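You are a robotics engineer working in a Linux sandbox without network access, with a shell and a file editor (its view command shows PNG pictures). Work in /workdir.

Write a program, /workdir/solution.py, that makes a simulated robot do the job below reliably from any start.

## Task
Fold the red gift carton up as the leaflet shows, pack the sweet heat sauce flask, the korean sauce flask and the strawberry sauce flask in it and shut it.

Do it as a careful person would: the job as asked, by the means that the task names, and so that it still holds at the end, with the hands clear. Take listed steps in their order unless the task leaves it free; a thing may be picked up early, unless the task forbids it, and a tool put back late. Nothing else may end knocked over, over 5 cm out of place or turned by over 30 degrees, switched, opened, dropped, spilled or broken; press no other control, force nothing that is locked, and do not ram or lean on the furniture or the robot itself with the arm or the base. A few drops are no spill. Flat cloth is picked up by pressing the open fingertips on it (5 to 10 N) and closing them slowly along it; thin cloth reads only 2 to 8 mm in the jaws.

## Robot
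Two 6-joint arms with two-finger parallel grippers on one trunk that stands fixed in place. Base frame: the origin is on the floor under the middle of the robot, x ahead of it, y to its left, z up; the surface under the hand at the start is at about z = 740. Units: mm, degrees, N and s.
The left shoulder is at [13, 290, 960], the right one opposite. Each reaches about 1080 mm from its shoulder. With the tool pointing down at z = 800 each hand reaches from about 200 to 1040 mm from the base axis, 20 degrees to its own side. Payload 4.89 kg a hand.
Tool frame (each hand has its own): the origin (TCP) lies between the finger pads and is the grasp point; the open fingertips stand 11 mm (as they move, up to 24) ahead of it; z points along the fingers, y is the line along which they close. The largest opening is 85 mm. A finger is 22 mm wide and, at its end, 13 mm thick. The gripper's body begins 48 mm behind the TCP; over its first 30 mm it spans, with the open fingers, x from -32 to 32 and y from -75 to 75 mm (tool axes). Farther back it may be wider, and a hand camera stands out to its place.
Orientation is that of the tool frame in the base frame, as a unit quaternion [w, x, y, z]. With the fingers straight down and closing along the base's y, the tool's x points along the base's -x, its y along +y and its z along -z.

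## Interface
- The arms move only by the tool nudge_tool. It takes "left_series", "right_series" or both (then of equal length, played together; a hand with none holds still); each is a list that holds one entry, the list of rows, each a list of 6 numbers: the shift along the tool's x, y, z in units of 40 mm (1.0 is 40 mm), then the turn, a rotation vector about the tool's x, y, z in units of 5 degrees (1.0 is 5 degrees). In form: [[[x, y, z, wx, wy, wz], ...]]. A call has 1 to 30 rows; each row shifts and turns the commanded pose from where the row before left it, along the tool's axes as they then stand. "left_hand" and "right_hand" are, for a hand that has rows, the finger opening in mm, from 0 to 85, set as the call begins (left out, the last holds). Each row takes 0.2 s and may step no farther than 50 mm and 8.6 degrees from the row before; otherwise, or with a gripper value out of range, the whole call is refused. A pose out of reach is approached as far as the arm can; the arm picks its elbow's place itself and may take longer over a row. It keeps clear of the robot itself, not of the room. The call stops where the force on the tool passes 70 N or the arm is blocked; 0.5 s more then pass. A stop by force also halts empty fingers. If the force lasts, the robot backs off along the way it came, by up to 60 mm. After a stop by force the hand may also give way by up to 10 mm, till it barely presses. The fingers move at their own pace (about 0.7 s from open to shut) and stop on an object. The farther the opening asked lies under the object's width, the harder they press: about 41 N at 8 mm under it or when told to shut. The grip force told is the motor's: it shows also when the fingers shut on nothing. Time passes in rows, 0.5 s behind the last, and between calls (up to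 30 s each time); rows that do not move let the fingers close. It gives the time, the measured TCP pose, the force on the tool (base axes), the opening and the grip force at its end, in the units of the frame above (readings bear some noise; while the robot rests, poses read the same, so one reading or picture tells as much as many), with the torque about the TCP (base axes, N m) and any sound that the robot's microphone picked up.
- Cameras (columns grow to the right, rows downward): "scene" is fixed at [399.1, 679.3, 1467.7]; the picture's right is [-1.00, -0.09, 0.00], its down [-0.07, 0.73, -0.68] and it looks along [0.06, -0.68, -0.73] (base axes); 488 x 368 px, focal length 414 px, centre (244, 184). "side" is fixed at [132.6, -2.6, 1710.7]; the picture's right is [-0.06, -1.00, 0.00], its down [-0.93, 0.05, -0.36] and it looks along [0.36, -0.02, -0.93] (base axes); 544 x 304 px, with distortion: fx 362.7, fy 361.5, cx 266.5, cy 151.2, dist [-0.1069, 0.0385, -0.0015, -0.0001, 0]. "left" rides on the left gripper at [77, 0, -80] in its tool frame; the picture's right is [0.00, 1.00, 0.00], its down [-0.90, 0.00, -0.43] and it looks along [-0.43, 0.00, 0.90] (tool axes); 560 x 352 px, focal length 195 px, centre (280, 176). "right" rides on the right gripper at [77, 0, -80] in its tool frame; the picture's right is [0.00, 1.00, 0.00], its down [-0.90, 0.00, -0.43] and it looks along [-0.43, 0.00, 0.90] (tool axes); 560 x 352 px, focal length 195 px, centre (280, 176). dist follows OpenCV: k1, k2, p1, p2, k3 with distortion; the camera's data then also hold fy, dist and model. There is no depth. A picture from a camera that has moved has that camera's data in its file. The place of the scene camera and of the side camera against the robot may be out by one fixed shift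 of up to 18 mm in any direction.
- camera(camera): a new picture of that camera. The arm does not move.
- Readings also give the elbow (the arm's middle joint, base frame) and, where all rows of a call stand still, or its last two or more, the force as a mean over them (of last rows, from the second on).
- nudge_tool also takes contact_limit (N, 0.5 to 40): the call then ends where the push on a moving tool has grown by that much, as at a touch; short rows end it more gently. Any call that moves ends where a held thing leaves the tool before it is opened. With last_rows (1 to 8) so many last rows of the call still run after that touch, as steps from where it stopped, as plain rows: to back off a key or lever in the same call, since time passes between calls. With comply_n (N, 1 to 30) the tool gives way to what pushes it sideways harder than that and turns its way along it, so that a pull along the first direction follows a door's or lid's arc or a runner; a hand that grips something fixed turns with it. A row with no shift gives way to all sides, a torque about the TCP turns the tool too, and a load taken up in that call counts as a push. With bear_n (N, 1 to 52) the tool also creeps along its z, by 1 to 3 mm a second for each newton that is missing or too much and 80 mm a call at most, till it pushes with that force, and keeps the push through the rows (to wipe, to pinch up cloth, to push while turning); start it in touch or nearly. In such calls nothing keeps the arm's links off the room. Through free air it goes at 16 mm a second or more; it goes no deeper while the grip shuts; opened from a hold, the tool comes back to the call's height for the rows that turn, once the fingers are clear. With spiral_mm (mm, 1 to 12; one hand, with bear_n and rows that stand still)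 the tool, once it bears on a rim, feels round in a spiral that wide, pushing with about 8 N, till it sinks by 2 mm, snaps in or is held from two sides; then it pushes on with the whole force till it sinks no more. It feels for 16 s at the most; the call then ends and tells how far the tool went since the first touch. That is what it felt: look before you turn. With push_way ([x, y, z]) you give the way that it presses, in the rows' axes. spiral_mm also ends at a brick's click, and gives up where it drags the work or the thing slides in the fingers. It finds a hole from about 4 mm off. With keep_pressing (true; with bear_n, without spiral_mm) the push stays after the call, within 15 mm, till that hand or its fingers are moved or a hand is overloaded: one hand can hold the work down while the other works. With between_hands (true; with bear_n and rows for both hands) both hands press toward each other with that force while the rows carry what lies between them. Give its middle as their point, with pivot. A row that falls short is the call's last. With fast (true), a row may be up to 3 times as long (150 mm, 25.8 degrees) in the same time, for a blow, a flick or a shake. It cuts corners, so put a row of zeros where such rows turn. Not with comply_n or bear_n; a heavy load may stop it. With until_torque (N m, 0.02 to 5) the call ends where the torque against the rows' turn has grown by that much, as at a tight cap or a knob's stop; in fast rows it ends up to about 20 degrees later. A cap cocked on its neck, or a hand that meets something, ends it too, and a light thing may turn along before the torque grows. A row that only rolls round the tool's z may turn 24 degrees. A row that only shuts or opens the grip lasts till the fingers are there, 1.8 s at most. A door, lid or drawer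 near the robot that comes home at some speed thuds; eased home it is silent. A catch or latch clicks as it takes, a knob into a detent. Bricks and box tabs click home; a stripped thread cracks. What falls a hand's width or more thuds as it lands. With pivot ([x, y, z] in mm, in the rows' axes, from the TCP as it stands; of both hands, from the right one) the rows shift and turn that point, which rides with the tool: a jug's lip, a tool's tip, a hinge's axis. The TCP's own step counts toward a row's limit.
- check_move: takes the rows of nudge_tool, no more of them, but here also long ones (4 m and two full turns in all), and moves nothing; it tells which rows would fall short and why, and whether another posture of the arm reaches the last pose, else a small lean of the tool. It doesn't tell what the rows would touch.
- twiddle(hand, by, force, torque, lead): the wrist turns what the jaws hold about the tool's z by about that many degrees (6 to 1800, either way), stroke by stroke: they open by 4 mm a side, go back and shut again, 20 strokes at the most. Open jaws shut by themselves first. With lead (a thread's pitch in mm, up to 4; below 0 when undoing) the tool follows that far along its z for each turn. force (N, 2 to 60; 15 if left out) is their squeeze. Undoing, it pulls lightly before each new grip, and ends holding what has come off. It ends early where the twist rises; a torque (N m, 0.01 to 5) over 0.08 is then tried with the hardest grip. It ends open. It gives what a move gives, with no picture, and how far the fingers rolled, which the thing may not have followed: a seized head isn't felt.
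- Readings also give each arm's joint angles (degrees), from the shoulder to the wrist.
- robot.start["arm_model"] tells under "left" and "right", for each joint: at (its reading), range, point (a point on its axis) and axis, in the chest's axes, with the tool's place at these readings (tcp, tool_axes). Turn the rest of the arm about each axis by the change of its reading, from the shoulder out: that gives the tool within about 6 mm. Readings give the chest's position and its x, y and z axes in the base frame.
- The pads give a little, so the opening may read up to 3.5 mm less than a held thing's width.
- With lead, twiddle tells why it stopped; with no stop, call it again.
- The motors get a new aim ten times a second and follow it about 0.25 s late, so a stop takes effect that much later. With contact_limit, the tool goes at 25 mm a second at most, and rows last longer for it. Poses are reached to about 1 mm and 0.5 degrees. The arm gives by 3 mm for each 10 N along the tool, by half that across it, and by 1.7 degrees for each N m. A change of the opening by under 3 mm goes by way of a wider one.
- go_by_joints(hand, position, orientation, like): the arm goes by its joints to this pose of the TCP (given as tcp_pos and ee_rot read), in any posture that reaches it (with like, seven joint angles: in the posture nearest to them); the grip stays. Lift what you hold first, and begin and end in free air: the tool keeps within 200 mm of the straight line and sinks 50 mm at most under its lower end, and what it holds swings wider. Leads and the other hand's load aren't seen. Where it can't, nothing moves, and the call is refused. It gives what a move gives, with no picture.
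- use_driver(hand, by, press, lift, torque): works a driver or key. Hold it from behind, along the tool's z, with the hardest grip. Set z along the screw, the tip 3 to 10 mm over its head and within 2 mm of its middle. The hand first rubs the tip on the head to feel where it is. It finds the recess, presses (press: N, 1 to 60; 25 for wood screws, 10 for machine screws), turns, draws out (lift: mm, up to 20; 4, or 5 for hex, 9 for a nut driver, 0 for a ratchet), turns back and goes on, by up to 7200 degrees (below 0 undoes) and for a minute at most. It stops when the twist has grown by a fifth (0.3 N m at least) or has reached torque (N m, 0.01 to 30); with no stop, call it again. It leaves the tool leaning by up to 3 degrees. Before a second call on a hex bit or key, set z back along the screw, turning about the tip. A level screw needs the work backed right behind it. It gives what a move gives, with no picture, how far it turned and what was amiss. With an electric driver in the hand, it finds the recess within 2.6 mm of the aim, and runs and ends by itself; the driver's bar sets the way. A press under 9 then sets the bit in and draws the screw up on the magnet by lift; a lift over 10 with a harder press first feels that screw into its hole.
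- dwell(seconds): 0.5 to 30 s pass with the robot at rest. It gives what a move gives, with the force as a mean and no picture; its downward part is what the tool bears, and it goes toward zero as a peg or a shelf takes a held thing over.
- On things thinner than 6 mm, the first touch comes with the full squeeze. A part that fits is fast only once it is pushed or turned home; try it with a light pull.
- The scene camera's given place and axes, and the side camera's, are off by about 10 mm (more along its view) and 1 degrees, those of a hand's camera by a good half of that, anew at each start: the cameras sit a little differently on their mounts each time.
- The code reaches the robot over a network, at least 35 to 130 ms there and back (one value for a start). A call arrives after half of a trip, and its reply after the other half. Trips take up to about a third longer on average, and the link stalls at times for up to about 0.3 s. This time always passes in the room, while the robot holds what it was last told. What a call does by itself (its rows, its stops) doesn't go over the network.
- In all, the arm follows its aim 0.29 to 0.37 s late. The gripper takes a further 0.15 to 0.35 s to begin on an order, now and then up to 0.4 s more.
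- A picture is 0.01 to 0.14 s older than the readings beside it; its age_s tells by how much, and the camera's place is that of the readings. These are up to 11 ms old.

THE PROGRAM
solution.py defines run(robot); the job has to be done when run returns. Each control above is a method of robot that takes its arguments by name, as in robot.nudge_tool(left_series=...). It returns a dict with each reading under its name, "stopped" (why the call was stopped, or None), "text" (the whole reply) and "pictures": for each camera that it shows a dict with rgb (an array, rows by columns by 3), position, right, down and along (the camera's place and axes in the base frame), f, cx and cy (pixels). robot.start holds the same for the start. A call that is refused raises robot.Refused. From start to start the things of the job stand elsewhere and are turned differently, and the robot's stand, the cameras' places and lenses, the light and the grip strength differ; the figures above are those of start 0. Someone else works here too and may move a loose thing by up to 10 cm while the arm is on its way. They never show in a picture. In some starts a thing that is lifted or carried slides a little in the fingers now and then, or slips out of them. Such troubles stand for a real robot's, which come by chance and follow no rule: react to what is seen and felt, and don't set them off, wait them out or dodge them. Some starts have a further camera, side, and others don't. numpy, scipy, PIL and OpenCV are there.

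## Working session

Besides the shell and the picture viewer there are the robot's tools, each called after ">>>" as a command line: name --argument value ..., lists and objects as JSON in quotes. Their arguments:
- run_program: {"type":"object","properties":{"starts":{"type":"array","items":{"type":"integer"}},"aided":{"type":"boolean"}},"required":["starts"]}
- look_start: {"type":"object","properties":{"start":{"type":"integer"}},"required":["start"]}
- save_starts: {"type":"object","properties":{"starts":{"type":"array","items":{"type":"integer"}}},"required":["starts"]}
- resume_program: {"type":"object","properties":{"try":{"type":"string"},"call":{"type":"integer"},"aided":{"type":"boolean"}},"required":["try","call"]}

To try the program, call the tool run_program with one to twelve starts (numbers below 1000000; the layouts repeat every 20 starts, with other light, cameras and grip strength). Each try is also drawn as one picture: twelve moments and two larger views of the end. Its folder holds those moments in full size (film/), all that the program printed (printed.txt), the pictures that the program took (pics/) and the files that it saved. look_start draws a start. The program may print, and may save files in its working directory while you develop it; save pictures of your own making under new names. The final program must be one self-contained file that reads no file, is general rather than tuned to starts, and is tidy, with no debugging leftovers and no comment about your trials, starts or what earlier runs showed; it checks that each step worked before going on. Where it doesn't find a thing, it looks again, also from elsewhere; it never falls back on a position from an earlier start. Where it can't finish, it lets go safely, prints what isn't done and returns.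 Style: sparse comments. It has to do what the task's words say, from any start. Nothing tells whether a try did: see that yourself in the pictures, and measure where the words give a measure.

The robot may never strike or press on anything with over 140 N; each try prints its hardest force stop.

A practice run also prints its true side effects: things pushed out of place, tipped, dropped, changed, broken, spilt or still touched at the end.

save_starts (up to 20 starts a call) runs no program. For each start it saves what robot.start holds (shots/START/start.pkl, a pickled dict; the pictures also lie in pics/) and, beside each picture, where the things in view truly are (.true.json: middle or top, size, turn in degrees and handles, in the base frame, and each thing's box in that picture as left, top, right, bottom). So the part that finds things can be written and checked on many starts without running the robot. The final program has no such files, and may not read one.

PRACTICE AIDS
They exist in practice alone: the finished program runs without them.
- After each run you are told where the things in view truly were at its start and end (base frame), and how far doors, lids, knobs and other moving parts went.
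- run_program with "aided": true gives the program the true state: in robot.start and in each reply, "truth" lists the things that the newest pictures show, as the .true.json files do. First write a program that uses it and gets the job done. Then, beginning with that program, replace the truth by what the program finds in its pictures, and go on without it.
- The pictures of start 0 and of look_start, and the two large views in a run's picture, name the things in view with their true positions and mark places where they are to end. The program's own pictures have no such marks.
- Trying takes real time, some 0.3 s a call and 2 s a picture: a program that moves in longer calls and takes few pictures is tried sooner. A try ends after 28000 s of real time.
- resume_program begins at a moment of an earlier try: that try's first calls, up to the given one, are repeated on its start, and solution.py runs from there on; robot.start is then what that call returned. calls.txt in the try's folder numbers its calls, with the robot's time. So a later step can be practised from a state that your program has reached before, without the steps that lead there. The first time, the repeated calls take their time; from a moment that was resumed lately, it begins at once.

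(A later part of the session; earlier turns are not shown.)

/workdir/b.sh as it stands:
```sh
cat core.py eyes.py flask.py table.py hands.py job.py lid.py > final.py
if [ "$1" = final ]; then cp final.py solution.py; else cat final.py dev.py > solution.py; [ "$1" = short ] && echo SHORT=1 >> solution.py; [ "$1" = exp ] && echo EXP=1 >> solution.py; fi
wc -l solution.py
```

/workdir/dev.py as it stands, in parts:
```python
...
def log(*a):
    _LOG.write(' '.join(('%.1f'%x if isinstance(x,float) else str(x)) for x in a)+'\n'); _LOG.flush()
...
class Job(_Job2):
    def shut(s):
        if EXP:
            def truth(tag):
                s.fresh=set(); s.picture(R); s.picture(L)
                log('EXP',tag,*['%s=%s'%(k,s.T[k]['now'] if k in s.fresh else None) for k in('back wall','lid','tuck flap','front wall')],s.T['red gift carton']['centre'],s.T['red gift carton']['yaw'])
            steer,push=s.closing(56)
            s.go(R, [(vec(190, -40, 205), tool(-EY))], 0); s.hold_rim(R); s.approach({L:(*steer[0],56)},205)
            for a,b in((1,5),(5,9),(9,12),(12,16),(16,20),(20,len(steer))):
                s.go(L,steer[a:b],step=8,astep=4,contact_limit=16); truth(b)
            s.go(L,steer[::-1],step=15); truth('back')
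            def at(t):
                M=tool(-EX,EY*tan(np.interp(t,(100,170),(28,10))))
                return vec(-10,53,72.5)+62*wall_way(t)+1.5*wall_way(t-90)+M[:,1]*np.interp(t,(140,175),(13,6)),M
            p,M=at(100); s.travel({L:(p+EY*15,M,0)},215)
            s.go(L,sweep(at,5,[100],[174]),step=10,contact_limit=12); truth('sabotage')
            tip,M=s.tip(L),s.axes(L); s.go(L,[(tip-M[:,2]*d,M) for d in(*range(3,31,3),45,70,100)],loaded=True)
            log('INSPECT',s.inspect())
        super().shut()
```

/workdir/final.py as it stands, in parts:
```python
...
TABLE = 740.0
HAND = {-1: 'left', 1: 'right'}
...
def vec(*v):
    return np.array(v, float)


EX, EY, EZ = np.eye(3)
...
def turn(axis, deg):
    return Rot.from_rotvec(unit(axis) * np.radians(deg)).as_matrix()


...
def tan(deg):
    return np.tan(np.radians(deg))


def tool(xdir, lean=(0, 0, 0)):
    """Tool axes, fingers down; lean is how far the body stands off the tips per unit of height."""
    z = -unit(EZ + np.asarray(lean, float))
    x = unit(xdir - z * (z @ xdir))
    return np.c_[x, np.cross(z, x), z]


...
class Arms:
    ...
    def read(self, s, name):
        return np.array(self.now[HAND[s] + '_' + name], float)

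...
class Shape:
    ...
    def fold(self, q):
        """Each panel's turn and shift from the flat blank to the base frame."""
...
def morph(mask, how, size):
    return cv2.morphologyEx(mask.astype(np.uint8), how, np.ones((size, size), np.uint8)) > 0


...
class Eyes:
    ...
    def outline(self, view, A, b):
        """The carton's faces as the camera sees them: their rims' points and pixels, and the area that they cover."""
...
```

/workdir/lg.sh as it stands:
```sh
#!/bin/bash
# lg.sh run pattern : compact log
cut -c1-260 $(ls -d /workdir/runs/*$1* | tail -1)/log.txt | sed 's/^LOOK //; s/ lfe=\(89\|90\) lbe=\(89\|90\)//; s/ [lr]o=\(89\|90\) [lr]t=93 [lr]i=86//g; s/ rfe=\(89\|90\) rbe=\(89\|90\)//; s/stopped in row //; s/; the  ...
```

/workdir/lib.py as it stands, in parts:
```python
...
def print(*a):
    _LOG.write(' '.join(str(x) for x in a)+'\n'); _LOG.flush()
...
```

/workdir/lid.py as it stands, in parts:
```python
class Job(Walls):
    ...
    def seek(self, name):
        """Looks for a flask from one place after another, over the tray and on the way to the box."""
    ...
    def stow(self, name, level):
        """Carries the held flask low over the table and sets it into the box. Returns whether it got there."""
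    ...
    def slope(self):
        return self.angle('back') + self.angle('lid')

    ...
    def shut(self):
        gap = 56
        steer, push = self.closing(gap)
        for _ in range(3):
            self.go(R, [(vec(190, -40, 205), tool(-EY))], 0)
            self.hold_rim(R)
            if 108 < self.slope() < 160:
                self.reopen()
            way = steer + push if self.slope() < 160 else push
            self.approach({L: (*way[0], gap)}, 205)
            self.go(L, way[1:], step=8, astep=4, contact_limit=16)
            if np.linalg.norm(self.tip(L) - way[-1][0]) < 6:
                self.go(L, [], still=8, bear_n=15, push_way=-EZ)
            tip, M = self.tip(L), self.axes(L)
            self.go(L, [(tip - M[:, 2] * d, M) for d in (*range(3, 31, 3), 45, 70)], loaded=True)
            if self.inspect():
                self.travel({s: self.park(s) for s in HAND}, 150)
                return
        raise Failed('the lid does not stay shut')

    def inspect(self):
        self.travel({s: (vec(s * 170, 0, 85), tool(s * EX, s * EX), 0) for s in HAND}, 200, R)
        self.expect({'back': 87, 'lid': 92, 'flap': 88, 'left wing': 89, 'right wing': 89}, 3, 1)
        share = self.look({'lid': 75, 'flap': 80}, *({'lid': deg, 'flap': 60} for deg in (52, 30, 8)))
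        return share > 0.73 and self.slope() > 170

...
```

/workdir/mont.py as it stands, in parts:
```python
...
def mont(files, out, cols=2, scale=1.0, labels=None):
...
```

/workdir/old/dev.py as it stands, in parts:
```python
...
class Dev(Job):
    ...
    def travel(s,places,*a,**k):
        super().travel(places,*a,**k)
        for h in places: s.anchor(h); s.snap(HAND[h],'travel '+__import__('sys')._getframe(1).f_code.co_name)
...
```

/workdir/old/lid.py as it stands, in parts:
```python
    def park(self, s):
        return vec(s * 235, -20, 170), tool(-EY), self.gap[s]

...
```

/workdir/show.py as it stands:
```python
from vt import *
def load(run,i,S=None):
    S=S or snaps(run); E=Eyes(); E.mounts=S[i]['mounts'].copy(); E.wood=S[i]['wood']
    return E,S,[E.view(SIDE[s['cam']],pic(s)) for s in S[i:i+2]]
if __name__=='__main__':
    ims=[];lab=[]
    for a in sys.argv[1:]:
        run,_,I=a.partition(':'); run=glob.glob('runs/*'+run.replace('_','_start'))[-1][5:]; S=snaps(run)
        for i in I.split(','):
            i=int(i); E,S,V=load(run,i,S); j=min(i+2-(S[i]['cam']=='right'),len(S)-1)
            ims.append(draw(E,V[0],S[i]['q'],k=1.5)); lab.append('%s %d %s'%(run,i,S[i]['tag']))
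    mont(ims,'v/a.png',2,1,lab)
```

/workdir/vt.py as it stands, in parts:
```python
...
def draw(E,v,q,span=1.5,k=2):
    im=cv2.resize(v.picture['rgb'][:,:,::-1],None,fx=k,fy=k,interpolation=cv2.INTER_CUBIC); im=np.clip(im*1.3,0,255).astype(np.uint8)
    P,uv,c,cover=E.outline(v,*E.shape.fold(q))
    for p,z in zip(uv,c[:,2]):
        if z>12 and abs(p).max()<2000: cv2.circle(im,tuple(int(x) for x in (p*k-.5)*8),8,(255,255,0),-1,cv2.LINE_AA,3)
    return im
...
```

```bash
cd /workdir; cat flask.py table.py
```

```text
FLASKS = 'sweet heat', 'korean', 'strawberry'


def find_flask(view, name, middle, far, top=21):
    """The middle and the yaw of the named flask within far of middle, by the print and the colours of its label."""
    middle = vec(*middle[:2], TABLE + top)
    white = np.sqrt(np.maximum(view.rgb[..., 1] - np.maximum(view.rgb[..., 0] - view.rgb[..., 1], 0), 25))
    white[morph(view.rgb.min(2) > 215, cv2.MORPH_DILATE, 7)] = 7  # glare lies on the glossy flask, not on its label
    white = cv2.GaussianBlur(white, (0, 0), view.f / max(80, view.pixels(middle)[1][2]))
    layers = np.dstack([white, view.tint + np.float32((0.17, 0.2)), np.ones_like(white)])

    def grid(more, pitch):
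        return np.meshgrid(*(pitch * np.arange(-((d + more) // pitch), (d + more) // pitch + 1) for d in (35, 20)))

    def mean(layer, part):
        return cv2.matchTemplate(layer, part / part.sum(), cv2.TM_CCORR)

    def match(middle, far, yaw, pitch):
        def band(y0, width, length):
            return np.float32(np.clip((width - abs(y - y0)) / pitch + 0.5, 0, 1) * np.clip((length - abs(x)) / pitch + 0.5, 0, 1))

        x, y = grid(0, pitch)
        word = band(2, 5, 17 if name == 'korean' else 25)
        look = band(-4.5, 14.5, 29.5) - 0.55 * word - 0.15 * band(-10, 2, 22) + 0.35 * band(16, 2.5, 17)
        plain, head = band(-11, 6, 27), band(16, 4, 29)
        x, y = grid(far, pitch)
        places = middle + np.stack([x, y, 0 * x], -1) @ turn(EZ, yaw).T
        uv, c = view.pixels(places)
        uv[c[..., 2] < 10] = -9
        white, u, v, seen = cv2.split(sample(layers, uv))
        red, yellow = mean(u, head), mean(v, head)
        kinds = (red > 0.4) & (abs(yellow / red.clip(0.4)) < 0.25), (abs(red) < 0.2) & (yellow < 0.05), (red > 0.2) & (yellow < -0.25 * red)
        score = cv2.matchTemplate(white, cv2.GaussianBlur(look, (0, 0), 1.8 / pitch), cv2.TM_CCOEFF_NORMED)
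        score *= kinds[FLASKS.index(name)] & (mean(white, plain) > mean(white, head) + 2.5) & (mean(seen, plain + head) > 0.95)
        i, j = np.unravel_index(score.argmax(), score.shape)
        return score[i, j], yaw, places[i + len(look) // 2, j + len(look.T) // 2]

    rough = sorted(match(middle, far + 10, yaw, 2.5) for yaw in range(0, 360, 10))[-5:]
    fine = [match(place, 6, yaw + d, 1) for _, yaw, place in rough for d in np.arange(-6, 7, 1.5)]
    score, yaw, label = max(fine, key=lambda found: found[0])
    return (label + turn(EZ, yaw) @ (10, 2, 0), yaw) if score > 0.77 else None


class Table:
    """The free top of the table, as seen while the blank lay flat, and the places on it where the arms can work."""
    CELL, CORNER = 5, vec(100, -700)

    def __init__(self, views, shape, q):
        x, y = self.CORNER[:, None, None] + self.CELL * np.mgrid[:220, :340]
        cells = np.stack([x, y, np.full(x.shape, TABLE)], -1)
        free = np.any([morph(view.lookup(view.wood, cells), cv2.MORPH_OPEN, 4) for view in views], 0).astype(np.uint8)
        points = self.cell(shape.inside(q, -8)[:, :2])[:, ::-1].astype(np.int32).copy()
        for k in range(len(shape.parents)):
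            cv2.fillConvexPoly(free, cv2.convexHull(points[shape.panel[shape.straight] == k]), 1)
        free = morph(morph(free, cv2.MORPH_CLOSE, 3), cv2.MORPH_OPEN, 5)
        parts = cv2.connectedComponents(free.astype(np.uint8), connectivity=4)[1]
        free = parts == parts[tuple(self.cell(q[:2]))]
        strip = np.where(free, x, np.nan)[:, (y[0] > 150) & (y[0] < 450) & free.any(0)]
        self.front, self.back = np.median(np.nanmin(strip, 0)), np.median(np.nanmax(strip, 0))
        free &= x <= self.back
        self.things = self.distance(free | (x < self.front + 30))
        self.tall = self.distance(free | (x < self.back - 255))
        self.outline = cv2.convexHull(np.float32(shape.rim[:, :2]))[:, 0]
        self.outline = np.r_[self.outline, shape.rim[::8, :2]]

    def cell(self, points):
        return np.clip(np.round((points - self.CORNER) / self.CELL).astype(int), 0, (219, 339))

    def distance(self, free):
        outside, inside = (cv2.distanceTransform(m.astype(np.uint8), cv2.DIST_L2, 5) for m in (free, ~free))
        return (outside - inside) * self.CELL

    def room(self, field, points, poses):
        """How far points of the carton's frame keep from the things of field, for each pose."""
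        x, y, yaw = np.moveaxis(poses, -1, 0)[..., None]
        u, v = np.transpose(points)
        cells = self.cell(np.stack([x + u * cos(yaw) - v * sin(yaw), y + u * sin(yaw) + v * cos(yaw)], -1))
        return field[cells[..., 0], cells[..., 1]].min(-1)

    def cramp(self, poses, flat):
        """By how much a pose misses what raising the back wall (flat) or the other walls needs, in mm."""
        x, y, yaw = np.moveaxis(poses, -1, 0)
        if flat:
            body = np.r_[self.outline, [(80, 310)]]
            limits = [x + np.interp(yaw, (-90, -75, -60, -45), (424, 412, 376, 318)) - self.back, x - 560, 400 - x, y - 380,
                      y - 230 - 1.3 * (x - 400) - 3.5 * (yaw + 90), 4 * (-92 - yaw), 4 * (yaw + 55), self.front + 140 - x]
        else:
            body = np.r_[self.outline[self.outline[:, 1] < 53], [(255, 15), (255, -15), (-255, 0)]]
            arm = (325, 45), (275, 70), (225, 88), (175, 120), (125, 120), (75, 120)
            limits = [x + 335 - self.back, 490 - x, x - 590, y + 0.75 * (x - 515) + 2 * (yaw + 84) - 375, y - 330 - 5.5 * (yaw + 92),
                      4 * (-94 - yaw), 4 * (yaw + 78), self.front + 152 - x, 170 - y, -self.room(self.tall, arm, poses)]
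        return np.max(limits + [10 - self.room(self.things, body, poses)], 0)

    def goal(self, flat, near):
        poses = np.mgrid[400:591:8, 170:381:8, -92:-55:2.0].reshape(3, -1).T
        return poses[np.argmin(np.maximum(self.cramp(poses, flat), -22) + 0.03 * self.apart(poses, near))]

    @staticmethod
    def apart(a, b):
        return np.linalg.norm((a - b) * (1, 1, 4), axis=-1)

    def way(self, start, goal):
        """The pose to slide the flat blank to next: the goal, or one from which the goal has a free way."""
        def rub(a, b):
            poses = a + (b - a) * np.linspace(0.1, 1, 10)[:, None, None]
            return np.maximum(enough - self.room(self.things, self.outline, poses), self.front + 130 - poses[..., 0]).max(0).clip(0)

        enough = min(14, self.room(self.things, self.outline, np.array([start, goal])).min() - 3)
        stops = np.mgrid[380:701:20, 170:431:20, 0:0.8:0.25].reshape(3, -1).T
        stops[:, 2] = start[2] + (goal[2] - start[2]) * stops[:, 2]
        stops = stops[self.apart(stops, start) > 30]
        cost = np.maximum(rub(start, stops), rub(stops, goal)) + 0.02 * (self.apart(start, stops) + self.apart(stops, goal))
        return goal if rub(start, goal[None])[0] + 0.02 * self.apart(start, goal) < cost.min() + 4 else stops[cost.argmin()]
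```

```bash
cd /workdir; cat > vw.py <<'EOF'
from show import *
import copy
E,S,V=load('051_start322',141); q=S[143]['q'].copy() if len(S)>143 else S[141]['q'].copy()
ix=E.shape.index
def st(lid,flap,back=88):
    r=q.copy(); r[ix['lid']]=lid; r[ix['flap']]=flap; r[ix['back']]=back; return r
C=turn(EZ,q[2]); O=vec(*q[:2],TABLE); ims=[];lab=[]
for x,y,z,lean in((170,0,85,45),(170,0,185,45),(150,-10,195,35),(130,-20,200,25),(150,-20,170,35)):
    v=V[1]; s=1
    M=C@tool(s*EX,s*EX*tan(lean)); tcp=O+C@vec(s*x,y,z)-M[:,2]*24.2
    p=dict(v.picture); p['position']=tcp+M@(77,0,-80); p['right']=M@(0,1,0); p['down']=M@(-.9,0,-.43); p['along']=M@(-.43,0,.9)
    w=copy.copy(v); w.picture=p
    a=E.outline(w,*E.shape.fold(st(92,88)))[3]>0; o=[]
    for lid,flap in((84,85),(75,78),(46,58),(20,60)):
        b=E.outline(w,*E.shape.fold(st(lid,flap)))[3]>0
        o.append((int((morph(a!=b,cv2.MORPH_ERODE,3)&w.open).sum()),int((a!=b).sum())))
    print(x,y,z,lean,o)
    ims.append(draw(E,w,st(46,58),k=1)); lab.append(str((x,y,z,lean)))
mont(ims[1:],'v/a.png',2,1,lab[1:])
EOF
python3 vw.py
```

```text
170 0 85 45 [(48, 331), (200, 830), (254, 2730), (594, 4782)]
170 0 185 45 [(22, 92), (175, 388), (1174, 1458), (1067, 1658)]
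150 -10 195 35 [(8, 59), (193, 482), (1534, 1986), (1011, 2100)]
130 -20 200 25 [(2, 42), (238, 596), (1228, 2395), (826, 2605)]
150 -20 170 35 [(32, 107), (294, 565), (891, 1949), (1119, 2511)]
```

View /workdir/v/a.png

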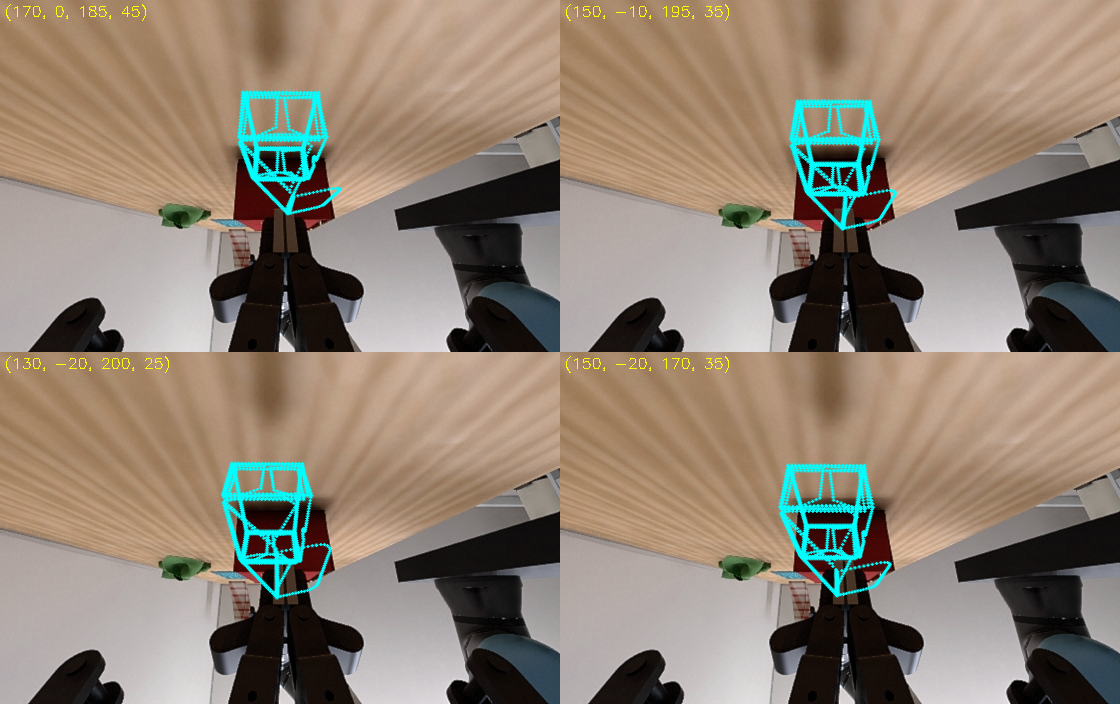

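```bash
cd /workdir; python3 - <<'EOF'
s=open('lid.py').read()
s=s.replace("""            if self.inspect():
                self.travel({s: self.park(s) for s in HAND}, 150)
                return
""","""            if self.inspect():
                return
""")
s=s.replace("""        self.travel({s: (vec(s * 170, 0, 85), tool(s * EX, s * EX), 0) for s in HAND}, 200, R)
""","""        \"\"\"Whether the box is shut, seen from so high up that the fingers would not hide a raised lid.\"\"\"
        self.travel({s: (vec(s * 160, -10, 205), tool(s * EX, s * EX * tan(38)), 0) for s in HAND}, 200, R)
""")
open('lid.py','w').write(s)
s=open('dev.py').read()
a=s.index("            for a,b in((1,5)"); b=s.index("            def at(t):")
s=s[:a]+s[b:]
s=s.replace("log('INSPECT',s.inspect())","log('INSPECT',s.inspect(),s.slope()); s.dwell_truth()").replace("; s.dwell_truth()","")
open('dev.py','w').write(s)
EOF
./b.sh exp; python3 mock.py 18 | tail -12 | cut -c1-200; for r in runs/04[6-9]_* runs/05*; do n=$(grep -c "FLASK.*seek.*array" $r/log.txt); m=$(grep -E "^  stow" $r/log.txt | awk '{for(i=1;i<=NF;i++) if($i=="g" && $(i+1)<40) c++} END{print c+0}'); k=$(grep -c "stow.*play" $r/log.txt); [ $k != 3 -o $m != 0 ] && echo $r seeks $n lost $m carries $k; done
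```

```text
1419 solution.py
    293 inner_walls.seat.approach arms 20 knuck-knuck@-35,0,105
    317 inner_walls.travel     arms 20 knuck-knuck@-35,0,104
    318 inner_walls.hold_down  tip 0 l@-35,0,27
    324 inner_walls.tuck       arms -1 knuck-knuck@62,0,57
    328 inner_walls.latch.bear arms 10 knuck-knuck@79,12,40
    331 inner_walls.bear       tip 1 r@79,15,28  arms 11 knuck-knuck@79,15,28
    334 inner_walls.roll.approach arms 22 knuck-knuck@-35,0,53
    347 inner_walls.tuck       arms 30 knuck-knuck@-62,0,57
    355 inner_walls.unpress    tip 2 l@-79,15,28
    552 shut.shut              arms 30 box-box@-10,-25,106
The carton is folded, packed and shut.
  end 556 s 251 calls 105 pictures
runs/046_start200 seeks 3 lost 0 carries 0
runs/047_start205 seeks 0 lost 0 carries 0
runs/047_start216 seeks 0 lost 0 carries 0
runs/048_start302 seeks 4 lost 1 carries 4
runs/049_start304 seeks 3 lost 0 carries 2
runs/049_start312 seeks 3 lost 1 carries 2
runs/050_start316 seeks 4 lost 1 carries 4
runs/050_start319 seeks 5 lost 0 carries 0
```

```bash
cd /workdir; for r in 048_start302 049_start312 050_start316; do echo == $r; ./lg.sh $r | grep -E "FLASK|stow|STOP|TXT.*thud|packed" | sed -n '/FLASK/,$p' | grep -v "FLASK.*pick" | sed 's/array//g' | cut -c1-150 | head -32; done
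```

```text
== 048_start302
FLASK sweet heat seek:1071 (([394.6, -262.6]), 277) ([395.0, -262.0, 752.0], -83.0, 0)
 stow:1099 play r [0.5 -1.8 98.7] F [-0.3 0.2 -0.9] g 49.8
stow:1100 p74 t529 0.82 [523.3 236. -88.1] moved 1 err [1. 0.2] -0.1 | fr=87 ba=84 li=-49
FLASK sweet heat stow:1102 (([522.2, 236.7]), 272) ([521.0, 234.0, 840.0], -88.0, 0)
 stow:1105 go r [2.2 -0.8 61.6] F [0. 0.1 -0.5] g 49.8
 stow:1106 go r [0.6 -4.8 32.4] F [-0.1 0.1 -0.2] g 49.8
 stow:1108 go r [0.2 -5. 109.3] F [0.8 -0.3 0.2] g 57.1
FLASK sweet heat packed:1115 (([520.5, 233.6]), 272) ([520.0, 234.0, 751.0], -89.0, 0)
FLASK korean seek:1071 (([477. , -256.5]), 270) ([476.0, -256.0, 752.0], -90.0, 0)
 STOP 7 (right hand): the held thing left the tool
 stow:1099 play r [-0. -1.7 99.2] F [-0.2 0. -0.3] g 0.0
stow:1100 p79 t563 0.86 [524.5 236. -88.1] moved 1 err [1. 0.5] -0.1 | fr=87 ba=84 li=-49
 stow:1108 go r [1.8 -2.2 109.8] F [-0.1 0.4 -0.6] g 56.6
FLASK korean packed:1115 None ([474.0, -258.0, 752.0], -92.0, 0)
 packed:1114 go r [-25.2 -21. 131. ] F [-0.1 -1. -1.2] g 85.1
FLASK korean packed:1115 None ([474.0, -258.0, 752.0], -92.0, 0)
FLASK korean seek:1071 (([474.9, -258.6]), 267) ([474.0, -258.0, 752.0], -92.0, 0)
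 stow:1099 play r [-1.4 -4.2 100.1] F [-0.1 -0.1 -0.7] g 49.7
stow:1100 p85 t595 0.83 [524.6 236.2 -88.1] moved 0 err [0.8 0.6] -0.1 | fr=87 ba=84 li=-49
FLASK korean stow:1102 (([521. , 237.5]), 272) ([520.0, 235.0, 842.0], -87.0, 0)
 stow:1105 go r [-1.4 -2.6 60. ] F [-0. -0.3 -0.2] g 49.7
 stow:1106 go r [3. -2.7 33.7] F [0.6 -0.2 1.6] g 49.7
 stow:1108 go r [-1.9 -3.8 111.7] F [0. 0.1 0.1] g 57.1
FLASK korean packed:1115 (([523.1, 231.2]), 270) ([524.0, 231.0, 768.0], -88.0, 0)
FLASK strawberry seek:1071 (([559.4, -251.3]), 276) ([558.0, -250.0, 752.0], -84.0, 0)
 stow:1099 play r [-0.5 -1.9 101.9] F [-0.1 0.2 -0.7] g 49.6
stow:1100 p90 t628 0.86 [527.9 236.1 -87.9] moved 3 err [0.9 -0.1] 0.1 | fr=87 ba=84 li=-48
FLASK strawberry stow:1102 (([523.7, 231.5]), 270) ([523.0, 234.0, 840.0], -88.0, 2)
 stow:1105 go r [-3.4 -2.6 63.2] F [-0. -0.2 -1. ] g 49.6
 stow:1106 go r [-6.1 -2.5 49.2] F [-0.1 -0.2 0.1] g 49.6
 stow:1108 go r [-5.6 -2.2 108.8] F [1. 0.4 0.4] g 57.3
FLASK strawberry packed:1115 (([526.2, 238.7]), 272) ([526.0, 239.0, 785.0], -88.0, 0)
== 049_start312
FLASK sweet heat seek:1082 (([412.7, -204.5]), 186) ([411.0, -204.0, 752.0], -175.0, 0)
 STOP 18 (right hand): the held thing left the tool
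 TXT heard: thud
 stow:1110 play r [1.3 -2.6 95.9] F [-0.1 0.2 -0.4] g 0.0
stow:1111 p84 t509 0.90 [523.3 234.3 -88.3] moved 3 err [0.7 2.3] -0.3 | fr=86 ba=86 li=-51
 stow:1119 go r [-0.1 -3.4 108.7] F [-0.2 -0.3 1. ] g 56.4
FLASK sweet heat packed:1126 None ([485.0, 92.0, 748.0], -116.0, 0)
 packed:1125 go r [-25.3 -19.5 131. ] F [-1.3 0.7 0.3] g 85.1
FLASK sweet heat packed:1126 None ([485.0, 92.0, 748.0], -116.0, 0)
FLASK sweet heat seek:1082 (([484. , 90.4]), 244) ([485.0, 92.0, 748.0], -116.0, 0)
 stow:1110 play r [-0.7 -4.5 101. ] F [-0.5 0.4 -0.7] g 49.8
stow:1111 p90 t529 0.83 [523.5 234.3 -88.2] moved 0 err [0.8 2.5] -0.2 | fr=86 ba=86 li=-51
FLASK sweet heat stow:1113 (([520.1, 238.9]), 272) ([519.0, 236.0, 842.0], -88.0, 0)
 stow:1116 go r [3.8 -1.6 61.8] F [-0.1 -0.2 -0.4] g 49.8
 stow:1117 go r [3.7 -2.3 31.9] F [-0.1 0.2 -0.6] g 49.8
 stow:1119 go r [4.7 -2.8 109.9] F [0. 0.1 -1.3] g 57.1
FLASK sweet heat packed:1126 (([525.9, 232.9]), 273) ([524.0, 231.0, 751.0], -88.0, 0)
FLASK korean seek:1082 (([415. , -286.7]), 178) ([413.0, -286.0, 752.0], 178.0, 0)
== 050_start316
FLASK sweet heat seek:1082 (([516.4, -122.2]), 124) ([518.0, -120.0, 752.0], 124.0, 0)
 stow:1120 play r [0.6 -3.1 99.1] F [0.1 0.3 -0.6] g 50.1
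stow:1122 p80 t481 0.88 [522. 234.4 -88.3] moved 1 err [0.6 -0. ] -0.3 | fr=85 ba=83 li=-42
FLASK sweet heat stow:1124 (([516.7, 231.5]), 92) ([519.0, 233.0, 840.0], 92.0, 3)
 stow:1127 go r [-1.9 -2.1 62.9] F [-0.6 -0.3 -0.5] g 50.1
 stow:1128 go r [-4. -3.3 29.8] F [-1.3 -1.3 0. ] g 50.1
 stow:1129 go r [-1.4 -2.7 110.5] F [-0. -0.3 0.6] g 57.6
FLASK sweet heat packed:1136 (([521.2, 238.4]), 92) ([523.0, 239.0, 751.0], 91.0, 0)
FLASK korean seek:1082 (([447. , -164.5]), 117) ([448.0, -162.0, 752.0], 117.0, 0)
 stow:1120 play r [-0.4 -4.9 102.7] F [-1. 1.1 -1. ] g 50.3
stow:1122 p85 t507 0.90 [527.4 235.5 -88.7] moved 6 err [0.5 -0.6] 0.3 | fr=86 ba=84 li=-41
FLASK korean stow:1124 (([514.8, 235.9]), 92) ([517.0, 234.0, 847.0], 90.0, 1)
 stow:1127 go r [1.7 -1.8 60.7] F [-0.7 0.7 -0.2] g 50.3
 stow:1128 go r [0.5 -4.1 30.9] F [-0.8 -0.2 0.9] g 50.3
 stow:1129 go r [2. -3.3 109.6] F [0.3 -0.8 0.6] g 57.6
FLASK korean packed:1136 (([522.7, 234.5]), 92) ([524.0, 234.0, 768.0], 93.0, 0)
FLASK strawberry seek:1082 (([375.8, -207.5]), 124) ([377.0, -205.0, 752.0], 123.0, 0)
 STOP 7 (right hand): the held thing left the tool
 stow:1120 play r [3.1 -3.3 95. ] F [0.6 0.4 0.3] g 0.1
stow:1122 p90 t534 0.94 [530.7 235.8 -88.9] moved 3 err [0.2 -0.3] 0.1 | fr=86 ba=85 li=-42
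 stow:1129 go r [-1. -3.5 109.9] F [-0. -0.3 0.2] g 57.4
FLASK strawberry packed:1136 None ([387.0, -189.0, 752.0], 108.0, 0)
 packed:1135 go r [-24.8 -18.7 130.4] F [0.5 -0. 0.3] g 85.3
FLASK strawberry packed:1136 None ([387.0, -189.0, 752.0], 108.0, 0)
FLASK strawberry seek:1082 (([384.8, -191.3]), 108) ([387.0, -189.0, 752.0], 108.0, 0)
 stow:1120 play r [1.3 -4.1 98.1] F [-0.8 -0.8 -0.9] g 50.3
stow:1122 p96 t559 0.89 [530.7 236.3 -89.1] moved 1 err [-0.3 -0.3] -0.1 | fr=85 ba=84 li=-42
FLASK strawberry stow:1124 (([525.2, 234.4]), 93) ([527.0, 233.0, 842.0], 92.0, 0)
 stow:1127 go r [1.2 -1.4 61.8] F [-0.2 -1.2 -0.5] g 50.3
 stow:1128 go r [-2.4 -3.9 41.1] F [0.7 -0.6 0.3] g 50.3
 stow:1129 go r [0.7 -2.4 110.2] F [-0.5 0. -0.1] g 57.0
FLASK strawberry packed:1136 (([524.9, 237.2]), 92) ([527.0, 237.0, 785.0], 92.0, 0)
```

>>> run_program --starts '[341,344,352,359]' --aided true

```text
start 341: the program ran to its end; ended at 819 s after 488 calls; force stops 0; side effects: none; picture: runs/052_start341/film.png
truly, at the start (base frame, mm): red gift carton middle [325.0, 329.0, 741.0], turned -74.0 degrees; sweet heat sauce flask middle [464.0, -120.0, 752.0], turned 74.0 degrees; red gift carton inside top [328.0, 330.0, 743.0], turned -74.0 degrees; korean sauce flask middle [387.0, -93.0, 752.0], turned 67.0 degrees; strawberry sauce flask middle [309.0, -66.0, 752.0], turned 73.0 degrees; gift carton leaflet middle [717.0, -50.0, 873.0], turned -93.0 degrees; red gift carton left lid wing middle [463.0, 470.0, 741.0], turned to 0.0 degrees (shut 90.0, open 0.0); red gift carton tuck flap middle [569.0, 398.0, 741.0], turned to -0.0 degrees (shut 90.0, open 0.0); red gift carton lid middle [490.0, 376.0, 741.0], turned to -0.0 degrees (shut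 90.0, open 0.0); red gift carton left back ear middle [379.0, 451.0, 741.0], turned to 0.0 degrees (shut 90.0, open 0.0); cream flask tray middle [386.0, -95.0, 747.0], turned 71.0 degrees; red gift carton back wall middle [408.0, 353.0, 741.0], turned to -0.0 degrees (shut 90.0, open 0.0); green napkin middle [714.0, 691.0, 755.0]; red gift carton right lid wing middle [516.0, 281.0, 741.0], turned to 0.0 degrees (shut 90.0, open 0.0); red gift carton left outer wall middle [292.0, 444.0, 741.0], turned to 0.0 degrees (shut 90.0, open 0.0); red gift carton left wall top middle [282.0, 481.0, 741.0], turned to -0.0 degrees (shut 90.0, open 0.0)
truly, at the end (base frame, mm): red gift carton middle [535.0, 239.0, 741.0], turned -89.0 degrees; sweet heat sauce flask middle [528.0, 236.0, 751.0], turned 90.0 degrees; red gift carton inside top [539.0, 239.0, 743.0], turned -89.0 degrees; korean sauce flask middle [531.0, 237.0, 768.0], turned 86.0 degrees; strawberry sauce flask middle [534.0, 238.0, 785.0], turned 91.0 degrees; red gift carton left lid wing middle [577.0, 311.0, 865.0], turned to 91.5 degrees (shut 90.0, open 0.0); red gift carton right lid wing middle [580.0, 169.0, 865.0], turned to 92.3 degrees (shut 90.0, open 0.0); red gift carton tuck flap middle [587.0, 240.0, 925.0], turned to 72.3 degrees (shut 90.0, open 0.0); red gift carton left wall top middle [533.0, 319.0, 813.0], turned to 89.3 degrees (shut 90.0, open 0.0); red gift carton right wall top middle [537.0, 158.0, 813.0], turned to 89.9 degrees (shut 90.0, open 0.0); red gift carton lid middle [604.0, 240.0, 861.0], turned to -5.3 degrees (shut 90.0, open 0.0); red gift carton left outer wall middle [532.0, 322.0, 777.0], turned to 89.6 degrees (shut 90.0, open 0.0); red gift carton right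 outer wall middle [537.0, 155.0, 777.0], turned to 89.6 degrees (shut 90.0, open 0.0); gift carton leaflet middle [717.0, -50.0, 873.0], turned -93.0 degrees; red gift carton right front ear middle [506.0, 158.0, 777.0], turned to 89.4 degrees (shut 90.0, open 0.0); red gift carton left inner wall middle [533.0, 315.0, 778.0], turned to 90.1 degrees (shut 90.0, open 0.0)
truly, parts that move: red gift carton left lid wing turns from 90 (shut) to 0 (open) degrees: 0 at the start, 0 to 168.3 on the way, 91.5 at the end; red gift carton tuck flap turns from 90 (shut) to 0 (open) degrees: -0 at the start, -15.8 to 158.2 on the way, 72.3 at the end; red gift carton lid turns from 90 (shut) to 0 (open) degrees: -0 at the start, -87.9 to 81.9 on the way, -5.3 at the end; red gift carton left back ear turns from 90 (shut) to 0 (open) degrees: 0 at the start, -78.7 to 147 on the way, 89.4 at the end; red gift carton back wall turns from 90 (shut) to 0 (open) degrees: -0 at the start, -0 to 166.4 on the way, 83.6 at the end; red gift carton right lid wing turns from 90 (shut) to 0 (open) degrees: 0 at the start, 0 to 167.1 on the way, 92.3 at the end; red gift carton left outer wall turns from 90 (shut) to 0 (open) degrees: 0 at the start, -0.2 to 90.4 on the way, 89.6 at the end; red gift carton left wall top turns from 90 (shut) to 0 (open) degrees: -0 at the start, -0 to 94.2 on the way, 89.3 at the end
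Stopped: the lid does not stay shut. Not done: shut the lid.

start 344: the program ran to its end; ended at 830 s after 495 calls; force stops 0; side effects: none; picture: runs/052_start344/film.png
truly, at the start (base frame, mm): red gift carton middle [505.0, 191.0, 741.0], turned -86.0 degrees; sweet heat sauce flask middle [334.0, -119.0, 752.0], turned -178.0 degrees; red gift carton inside top [509.0, 191.0, 743.0], turned -86.0 degrees; korean sauce flask middle [332.0, -201.0, 752.0], turned 175.0 degrees; strawberry sauce flask middle [330.0, -283.0, 752.0], turned -179.0 degrees; gift carton leaflet middle [692.0, -199.0, 873.0], turned -81.0 degrees; red gift carton back wall middle [592.0, 197.0, 741.0], turned to -0.0 degrees (shut 90.0, open 0.0); red gift carton front wall middle [419.0, 185.0, 741.0], turned to -0.0 degrees (shut 90.0, open 0.0); red gift carton left outer wall middle [497.0, 310.0, 741.0], turned to 0.0 degrees (shut 90.0, open 0.0); red gift carton left back ear middle [583.0, 300.0, 741.0], turned to 0.0 degrees (shut 90.0, open 0.0); red gift carton right outer wall middle [513.0, 72.0, 741.0], turned to 0.0 degrees (shut 90.0, open 0.0); red gift carton right back ear middle [598.0, 95.0, 741.0], turned to 0.0 degrees (shut 90.0, open 0.0); red gift carton left front ear middle [413.0, 288.0, 741.0], turned to -0.0 degrees (shut 90.0, open 0.0); red gift carton left wall top middle [494.0, 349.0, 741.0], turned to -0.0 degrees (shut 90.0, open 0.0); red gift carton right front ear middle [427.0, 83.0, 741.0], turned to -0.0 degrees (shut 90.0, open 0.0); red gift carton lid middle [677.0, 203.0, 741.0], turned to -0.0 degrees (shut 90.0, open 0.0)
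truly, at the end (base frame, mm): red gift carton middle [535.0, 237.0, 741.0], turned -87.0 degrees; sweet heat sauce flask middle [533.0, 234.0, 751.0], turned -88.0 degrees; red gift carton inside top [539.0, 238.0, 743.0], turned -87.0 degrees; korean sauce flask middle [529.0, 232.0, 768.0], turned -87.0 degrees; strawberry sauce flask middle [535.0, 59.0, 748.0], turned -87.0 degrees; red gift carton left wall top middle [531.0, 318.0, 813.0], turned to 88.2 degrees (shut 90.0, open 0.0); red gift carton right wall top middle [540.0, 157.0, 812.0], turned to 90.8 degrees (shut 90.0, open 0.0); red gift carton left lid wing middle [528.0, 307.0, 798.0], turned to 94.0 degrees (shut 90.0, open 0.0); red gift carton right lid wing middle [536.0, 167.0, 798.0], turned to 94.1 degrees (shut 90.0, open 0.0); red gift carton lid middle [537.0, 238.0, 824.0], turned to 75.7 degrees (shut 90.0, open 0.0); red gift carton left outer wall middle [530.0, 321.0, 777.0], turned to 89.6 degrees (shut 90.0, open 0.0); red gift carton right outer wall middle [540.0, 154.0, 777.0], turned to 89.6 degrees (shut 90.0, open 0.0); red gift carton left inner wall middle [531.0, 314.0, 778.0], turned to 91.3 degrees (shut 90.0, open 0.0); red gift carton left front ear middle [500.0, 316.0, 777.0], turned to 89.4 degrees (shut 90.0, open 0.0); red gift carton right front ear middle [509.0, 156.0, 777.0], turned to 89.4 degrees (shut 90.0, open 0.0); red gift carton right inner wall middle [540.0, 161.0, 778.0], turned to 88.6 degrees (shut 90.0, open 0.0)
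truly, parts that move: red gift carton back wall turns from 90 (shut) to 0 (open) degrees: -0 at the start, -0 to 166.2 on the way, 91.1 at the end; red gift carton front wall turns from 90 (shut) to 0 (open) degrees: -0 at the start, -0 to 166 on the way, 86.6 at the end; red gift carton left outer wall turns from 90 (shut) to 0 (open) degrees: 0 at the start, -0.2 to 90.4 on the way, 89.6 at the end; red gift carton left back ear turns from 90 (shut) to 0 (open) degrees: 0 at the start, -78.8 to 147.6 on the way, 89.5 at the end; red gift carton right outer wall turns from 90 (shut) to 0 (open) degrees: 0 at the start, -4.2 to 93.9 on the way, 89.6 at the end; red gift carton right back ear turns from 90 (shut) to 0 (open) degrees: 0 at the start, -78.8 to 145.2 on the way, 89.5 at the end; red gift carton left front ear turns from 90 (shut) to 0 (open) degrees: -0 at the start, -78.8 to 147.2 on the way, 89.4 at the end; red gift carton left wall top turns from 90 (shut) to 0 (open) degrees: -0 at the start, -0 to 92.5 on the way, 88.2 at the end
Stopped: the lid does not stay shut. Not done: shut the lid.

start 352: the program ran to its end; ended at 870 s after 504 calls; force stops 0; side effects: none; picture: runs/052_start352/film.png
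truly, at the start (base frame, mm): red gift carton middle [439.0, 84.0, 741.0], turned -8.0 degrees; sweet heat sauce flask middle [411.0, -204.0, 752.0], turned -175.0 degrees; red gift carton inside top [440.0, 88.0, 743.0], turned -8.0 degrees; korean sauce flask middle [413.0, -286.0, 752.0], turned 178.0 degrees; strawberry sauce flask middle [416.0, -368.0, 752.0], turned -176.0 degrees; red gift carton right outer wall middle [557.0, 67.0, 741.0], turned to 0.0 degrees (shut 90.0, open 0.0); red gift carton right wall top middle [595.0, 62.0, 741.0], turned to -0.0 degrees (shut 90.0, open 0.0); red gift carton right back ear middle [553.0, 154.0, 741.0], turned to 0.0 degrees (shut 90.0, open 0.0); cream flask tray middle [416.0, -286.0, 747.0], turned -178.0 degrees; red gift carton right inner wall middle [633.0, 57.0, 741.0], turned to -0.0 degrees (shut 90.0, open 0.0); red gift carton right front ear middle [529.0, -15.0, 741.0], turned to -0.0 degrees (shut 90.0, open 0.0); red gift carton back wall middle [451.0, 170.0, 741.0], turned to -0.0 degrees (shut 90.0, open 0.0); red gift carton right lid wing middle [560.0, 240.0, 741.0], turned to 0.0 degrees (shut 90.0, open 0.0); red gift carton front wall middle [427.0, -2.0, 741.0], turned to -0.0 degrees (shut 90.0, open 0.0); red gift carton lid middle [463.0, 255.0, 741.0], turned to -0.0 degrees (shut 90.0, open 0.0); red gift carton left back ear middle [349.0, 183.0, 741.0], turned to 0.0 degrees (shut 90.0, open 0.0)
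truly, at the end (base frame, mm): red gift carton middle [530.0, 239.0, 741.0], turned -92.0 degrees; sweet heat sauce flask middle [521.0, 237.0, 751.0], turned -94.0 degrees; red gift carton inside top [534.0, 239.0, 743.0], turned -92.0 degrees; korean sauce flask middle [522.0, 238.0, 768.0], turned -93.0 degrees; strawberry sauce flask middle [527.0, 235.0, 785.0], turned -93.0 degrees; red gift carton right wall top middle [528.0, 159.0, 812.0], turned to 91.5 degrees (shut 90.0, open 0.0); red gift carton left wall top middle [533.0, 319.0, 813.0], turned to 87.8 degrees (shut 90.0, open 0.0); red gift carton right lid wing middle [525.0, 169.0, 797.0], turned to 94.2 degrees (shut 90.0, open 0.0); red gift carton left lid wing middle [530.0, 309.0, 797.0], turned to 94.1 degrees (shut 90.0, open 0.0); red gift carton right outer wall middle [528.0, 155.0, 777.0], turned to 89.6 degrees (shut 90.0, open 0.0); red gift carton lid middle [532.0, 239.0, 822.0], turned to 77.4 degrees (shut 90.0, open 0.0); red gift carton left outer wall middle [533.0, 322.0, 777.0], turned to 89.6 degrees (shut 90.0, open 0.0); red gift carton right inner wall middle [528.0, 162.0, 778.0], turned to 87.9 degrees (shut 90.0, open 0.0); red gift carton right front ear middle [499.0, 160.0, 776.0], turned to 89.4 degrees (shut 90.0, open 0.0); red gift carton left inner wall middle [533.0, 315.0, 778.0], turned to 91.6 degrees (shut 90.0, open 0.0); red gift carton left front ear middle [504.0, 320.0, 776.0], turned to 89.4 degrees (shut 90.0, open 0.0)
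truly, parts that move: red gift carton right outer wall turns from 90 (shut) to 0 (open) degrees: 0 at the start, -8.3 to 94.5 on the way, 89.6 at the end; red gift carton right wall top turns from 90 (shut) to 0 (open) degrees: -0 at the start, -0 to 94.1 on the way, 91.5 at the end; red gift carton right back ear turns from 90 (shut) to 0 (open) degrees: 0 at the start, -78.8 to 146.5 on the way, 89.5 at the end; red gift carton right inner wall turns from 90 (shut) to 0 (open) degrees: -0 at the start, -0.1 to 133.8 on the way, 87.9 at the end; red gift carton right front ear turns from 90 (shut) to 0 (open) degrees: -0 at the start, -78.8 to 148 on the way, 89.4 at the end; red gift carton back wall turns from 90 (shut) to 0 (open) degrees: -0 at the start, -0 to 166.2 on the way, 91.1 at the end; red gift carton right lid wing turns from 90 (shut) to 0 (open) degrees: 0 at the start, 0 to 166.1 on the way, 94.2 at the end; red gift carton front wall turns from 90 (shut) to 0 (open) degrees: -0 at the start, -0 to 166.2 on the way, 89.2 at the end
Stopped: the lid does not stay shut. Not done: shut the lid.

start 359: the program ran to its end; ended at 806 s after 488 calls; force stops 0; side effects: none; picture: runs/052_start359/film.png
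truly, at the start (base frame, mm): red gift carton middle [464.0, 153.0, 741.0], turned -31.0 degrees; sweet heat sauce flask middle [646.0, -111.0, 752.0], turned 97.0 degrees; red gift carton inside top [466.0, 157.0, 743.0], turned -31.0 degrees; korean sauce flask middle [565.0, -116.0, 752.0], turned 90.0 degrees; strawberry sauce flask middle [483.0, -122.0, 752.0], turned 96.0 degrees; red gift carton tuck flap middle [593.0, 372.0, 741.0], turned to -0.0 degrees (shut 90.0, open 0.0); red gift carton right lid wing middle [635.0, 251.0, 741.0], turned to 0.0 degrees (shut 90.0, open 0.0); red gift carton lid middle [551.0, 302.0, 741.0], turned to -0.0 degrees (shut 90.0, open 0.0); red gift carton right back ear middle [596.0, 175.0, 741.0], turned to 0.0 degrees (shut 90.0, open 0.0); red gift carton back wall middle [508.0, 228.0, 741.0], turned to -0.0 degrees (shut 90.0, open 0.0); red gift carton left lid wing middle [467.0, 351.0, 741.0], turned to 0.0 degrees (shut 90.0, open 0.0); cream flask tray middle [565.0, -119.0, 747.0], turned 94.0 degrees; red gift carton left back ear middle [419.0, 279.0, 741.0], turned to 0.0 degrees (shut 90.0, open 0.0); red gift carton right outer wall middle [566.0, 93.0, 741.0], turned to 0.0 degrees (shut 90.0, open 0.0); red gift carton right wall top middle [599.0, 73.0, 741.0], turned to -0.0 degrees (shut 90.0, open 0.0); red gift carton right inner wall middle [632.0, 54.0, 741.0], turned to -0.0 degrees (shut 90.0, open 0.0)
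truly, at the end (base frame, mm): red gift carton middle [537.0, 237.0, 741.0], turned -88.0 degrees; sweet heat sauce flask middle [533.0, 237.0, 751.0], turned 93.0 degrees; red gift carton inside top [541.0, 237.0, 743.0], turned -88.0 degrees; korean sauce flask middle [531.0, 233.0, 768.0], turned 92.0 degrees; strawberry sauce flask middle [490.0, -89.0, 758.0], turned 96.0 degrees; red gift carton right wall top middle [540.0, 157.0, 813.0], turned to 89.6 degrees (shut 90.0, open 0.0); red gift carton left wall top middle [534.0, 317.0, 813.0], turned to 86.7 degrees (shut 90.0, open 0.0); red gift carton right lid wing middle [534.0, 167.0, 806.0], turned to 93.8 degrees (shut 90.0, open 0.0); red gift carton left lid wing middle [529.0, 307.0, 806.0], turned to 93.9 degrees (shut 90.0, open 0.0); red gift carton lid middle [540.0, 237.0, 831.0], turned to 67.2 degrees (shut 90.0, open 0.0); red gift carton right outer wall middle [540.0, 154.0, 777.0], turned to 89.6 degrees (shut 90.0, open 0.0); red gift carton left outer wall middle [533.0, 320.0, 777.0], turned to 89.6 degrees (shut 90.0, open 0.0); red gift carton right front ear middle [508.0, 156.0, 777.0], turned to 89.4 degrees (shut 90.0, open 0.0); red gift carton right inner wall middle [539.0, 161.0, 778.0], turned to 89.9 degrees (shut 90.0, open 0.0); red gift carton left inner wall middle [534.0, 313.0, 778.0], turned to 92.7 degrees (shut 90.0, open 0.0); red gift carton left front ear middle [502.0, 316.0, 777.0], turned to 89.4 degrees (shut 90.0, open 0.0)
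truly, parts that move: red gift carton tuck flap turns from 90 (shut) to 0 (open) degrees: -0 at the start, -16.4 to 159 on the way, 103.4 at the end; red gift carton right lid wing turns from 90 (shut) to 0 (open) degrees: 0 at the start, 0 to 165.6 on the way, 93.8 at the end; red gift carton lid turns from 90 (shut) to 0 (open) degrees: -0 at the start, -87.6 to 91.6 on the way, 67.2 at the end; red gift carton right back ear turns from 90 (shut) to 0 (open) degrees: 0 at the start, -78.7 to 147.2 on the way, 89.5 at the end; red gift carton back wall turns from 90 (shut) to 0 (open) degrees: -0 at the start, -0 to 166.1 on the way, 91.1 at the end; red gift carton left lid wing turns from 90 (shut) to 0 (open) degrees: 0 at the start, 0 to 165.7 on the way, 93.9 at the end; red gift carton left back ear turns from 90 (shut) to 0 (open) degrees: 0 at the start, -78.7 to 152.5 on the way, 89.5 at the end; red gift carton right outer wall turns from 90 (shut) to 0 (open) degrees: 0 at the start, -3.8 to 93 on the way, 89.6 at the end
Stopped: the lid does not stay shut. Not done: shut the lid.
```

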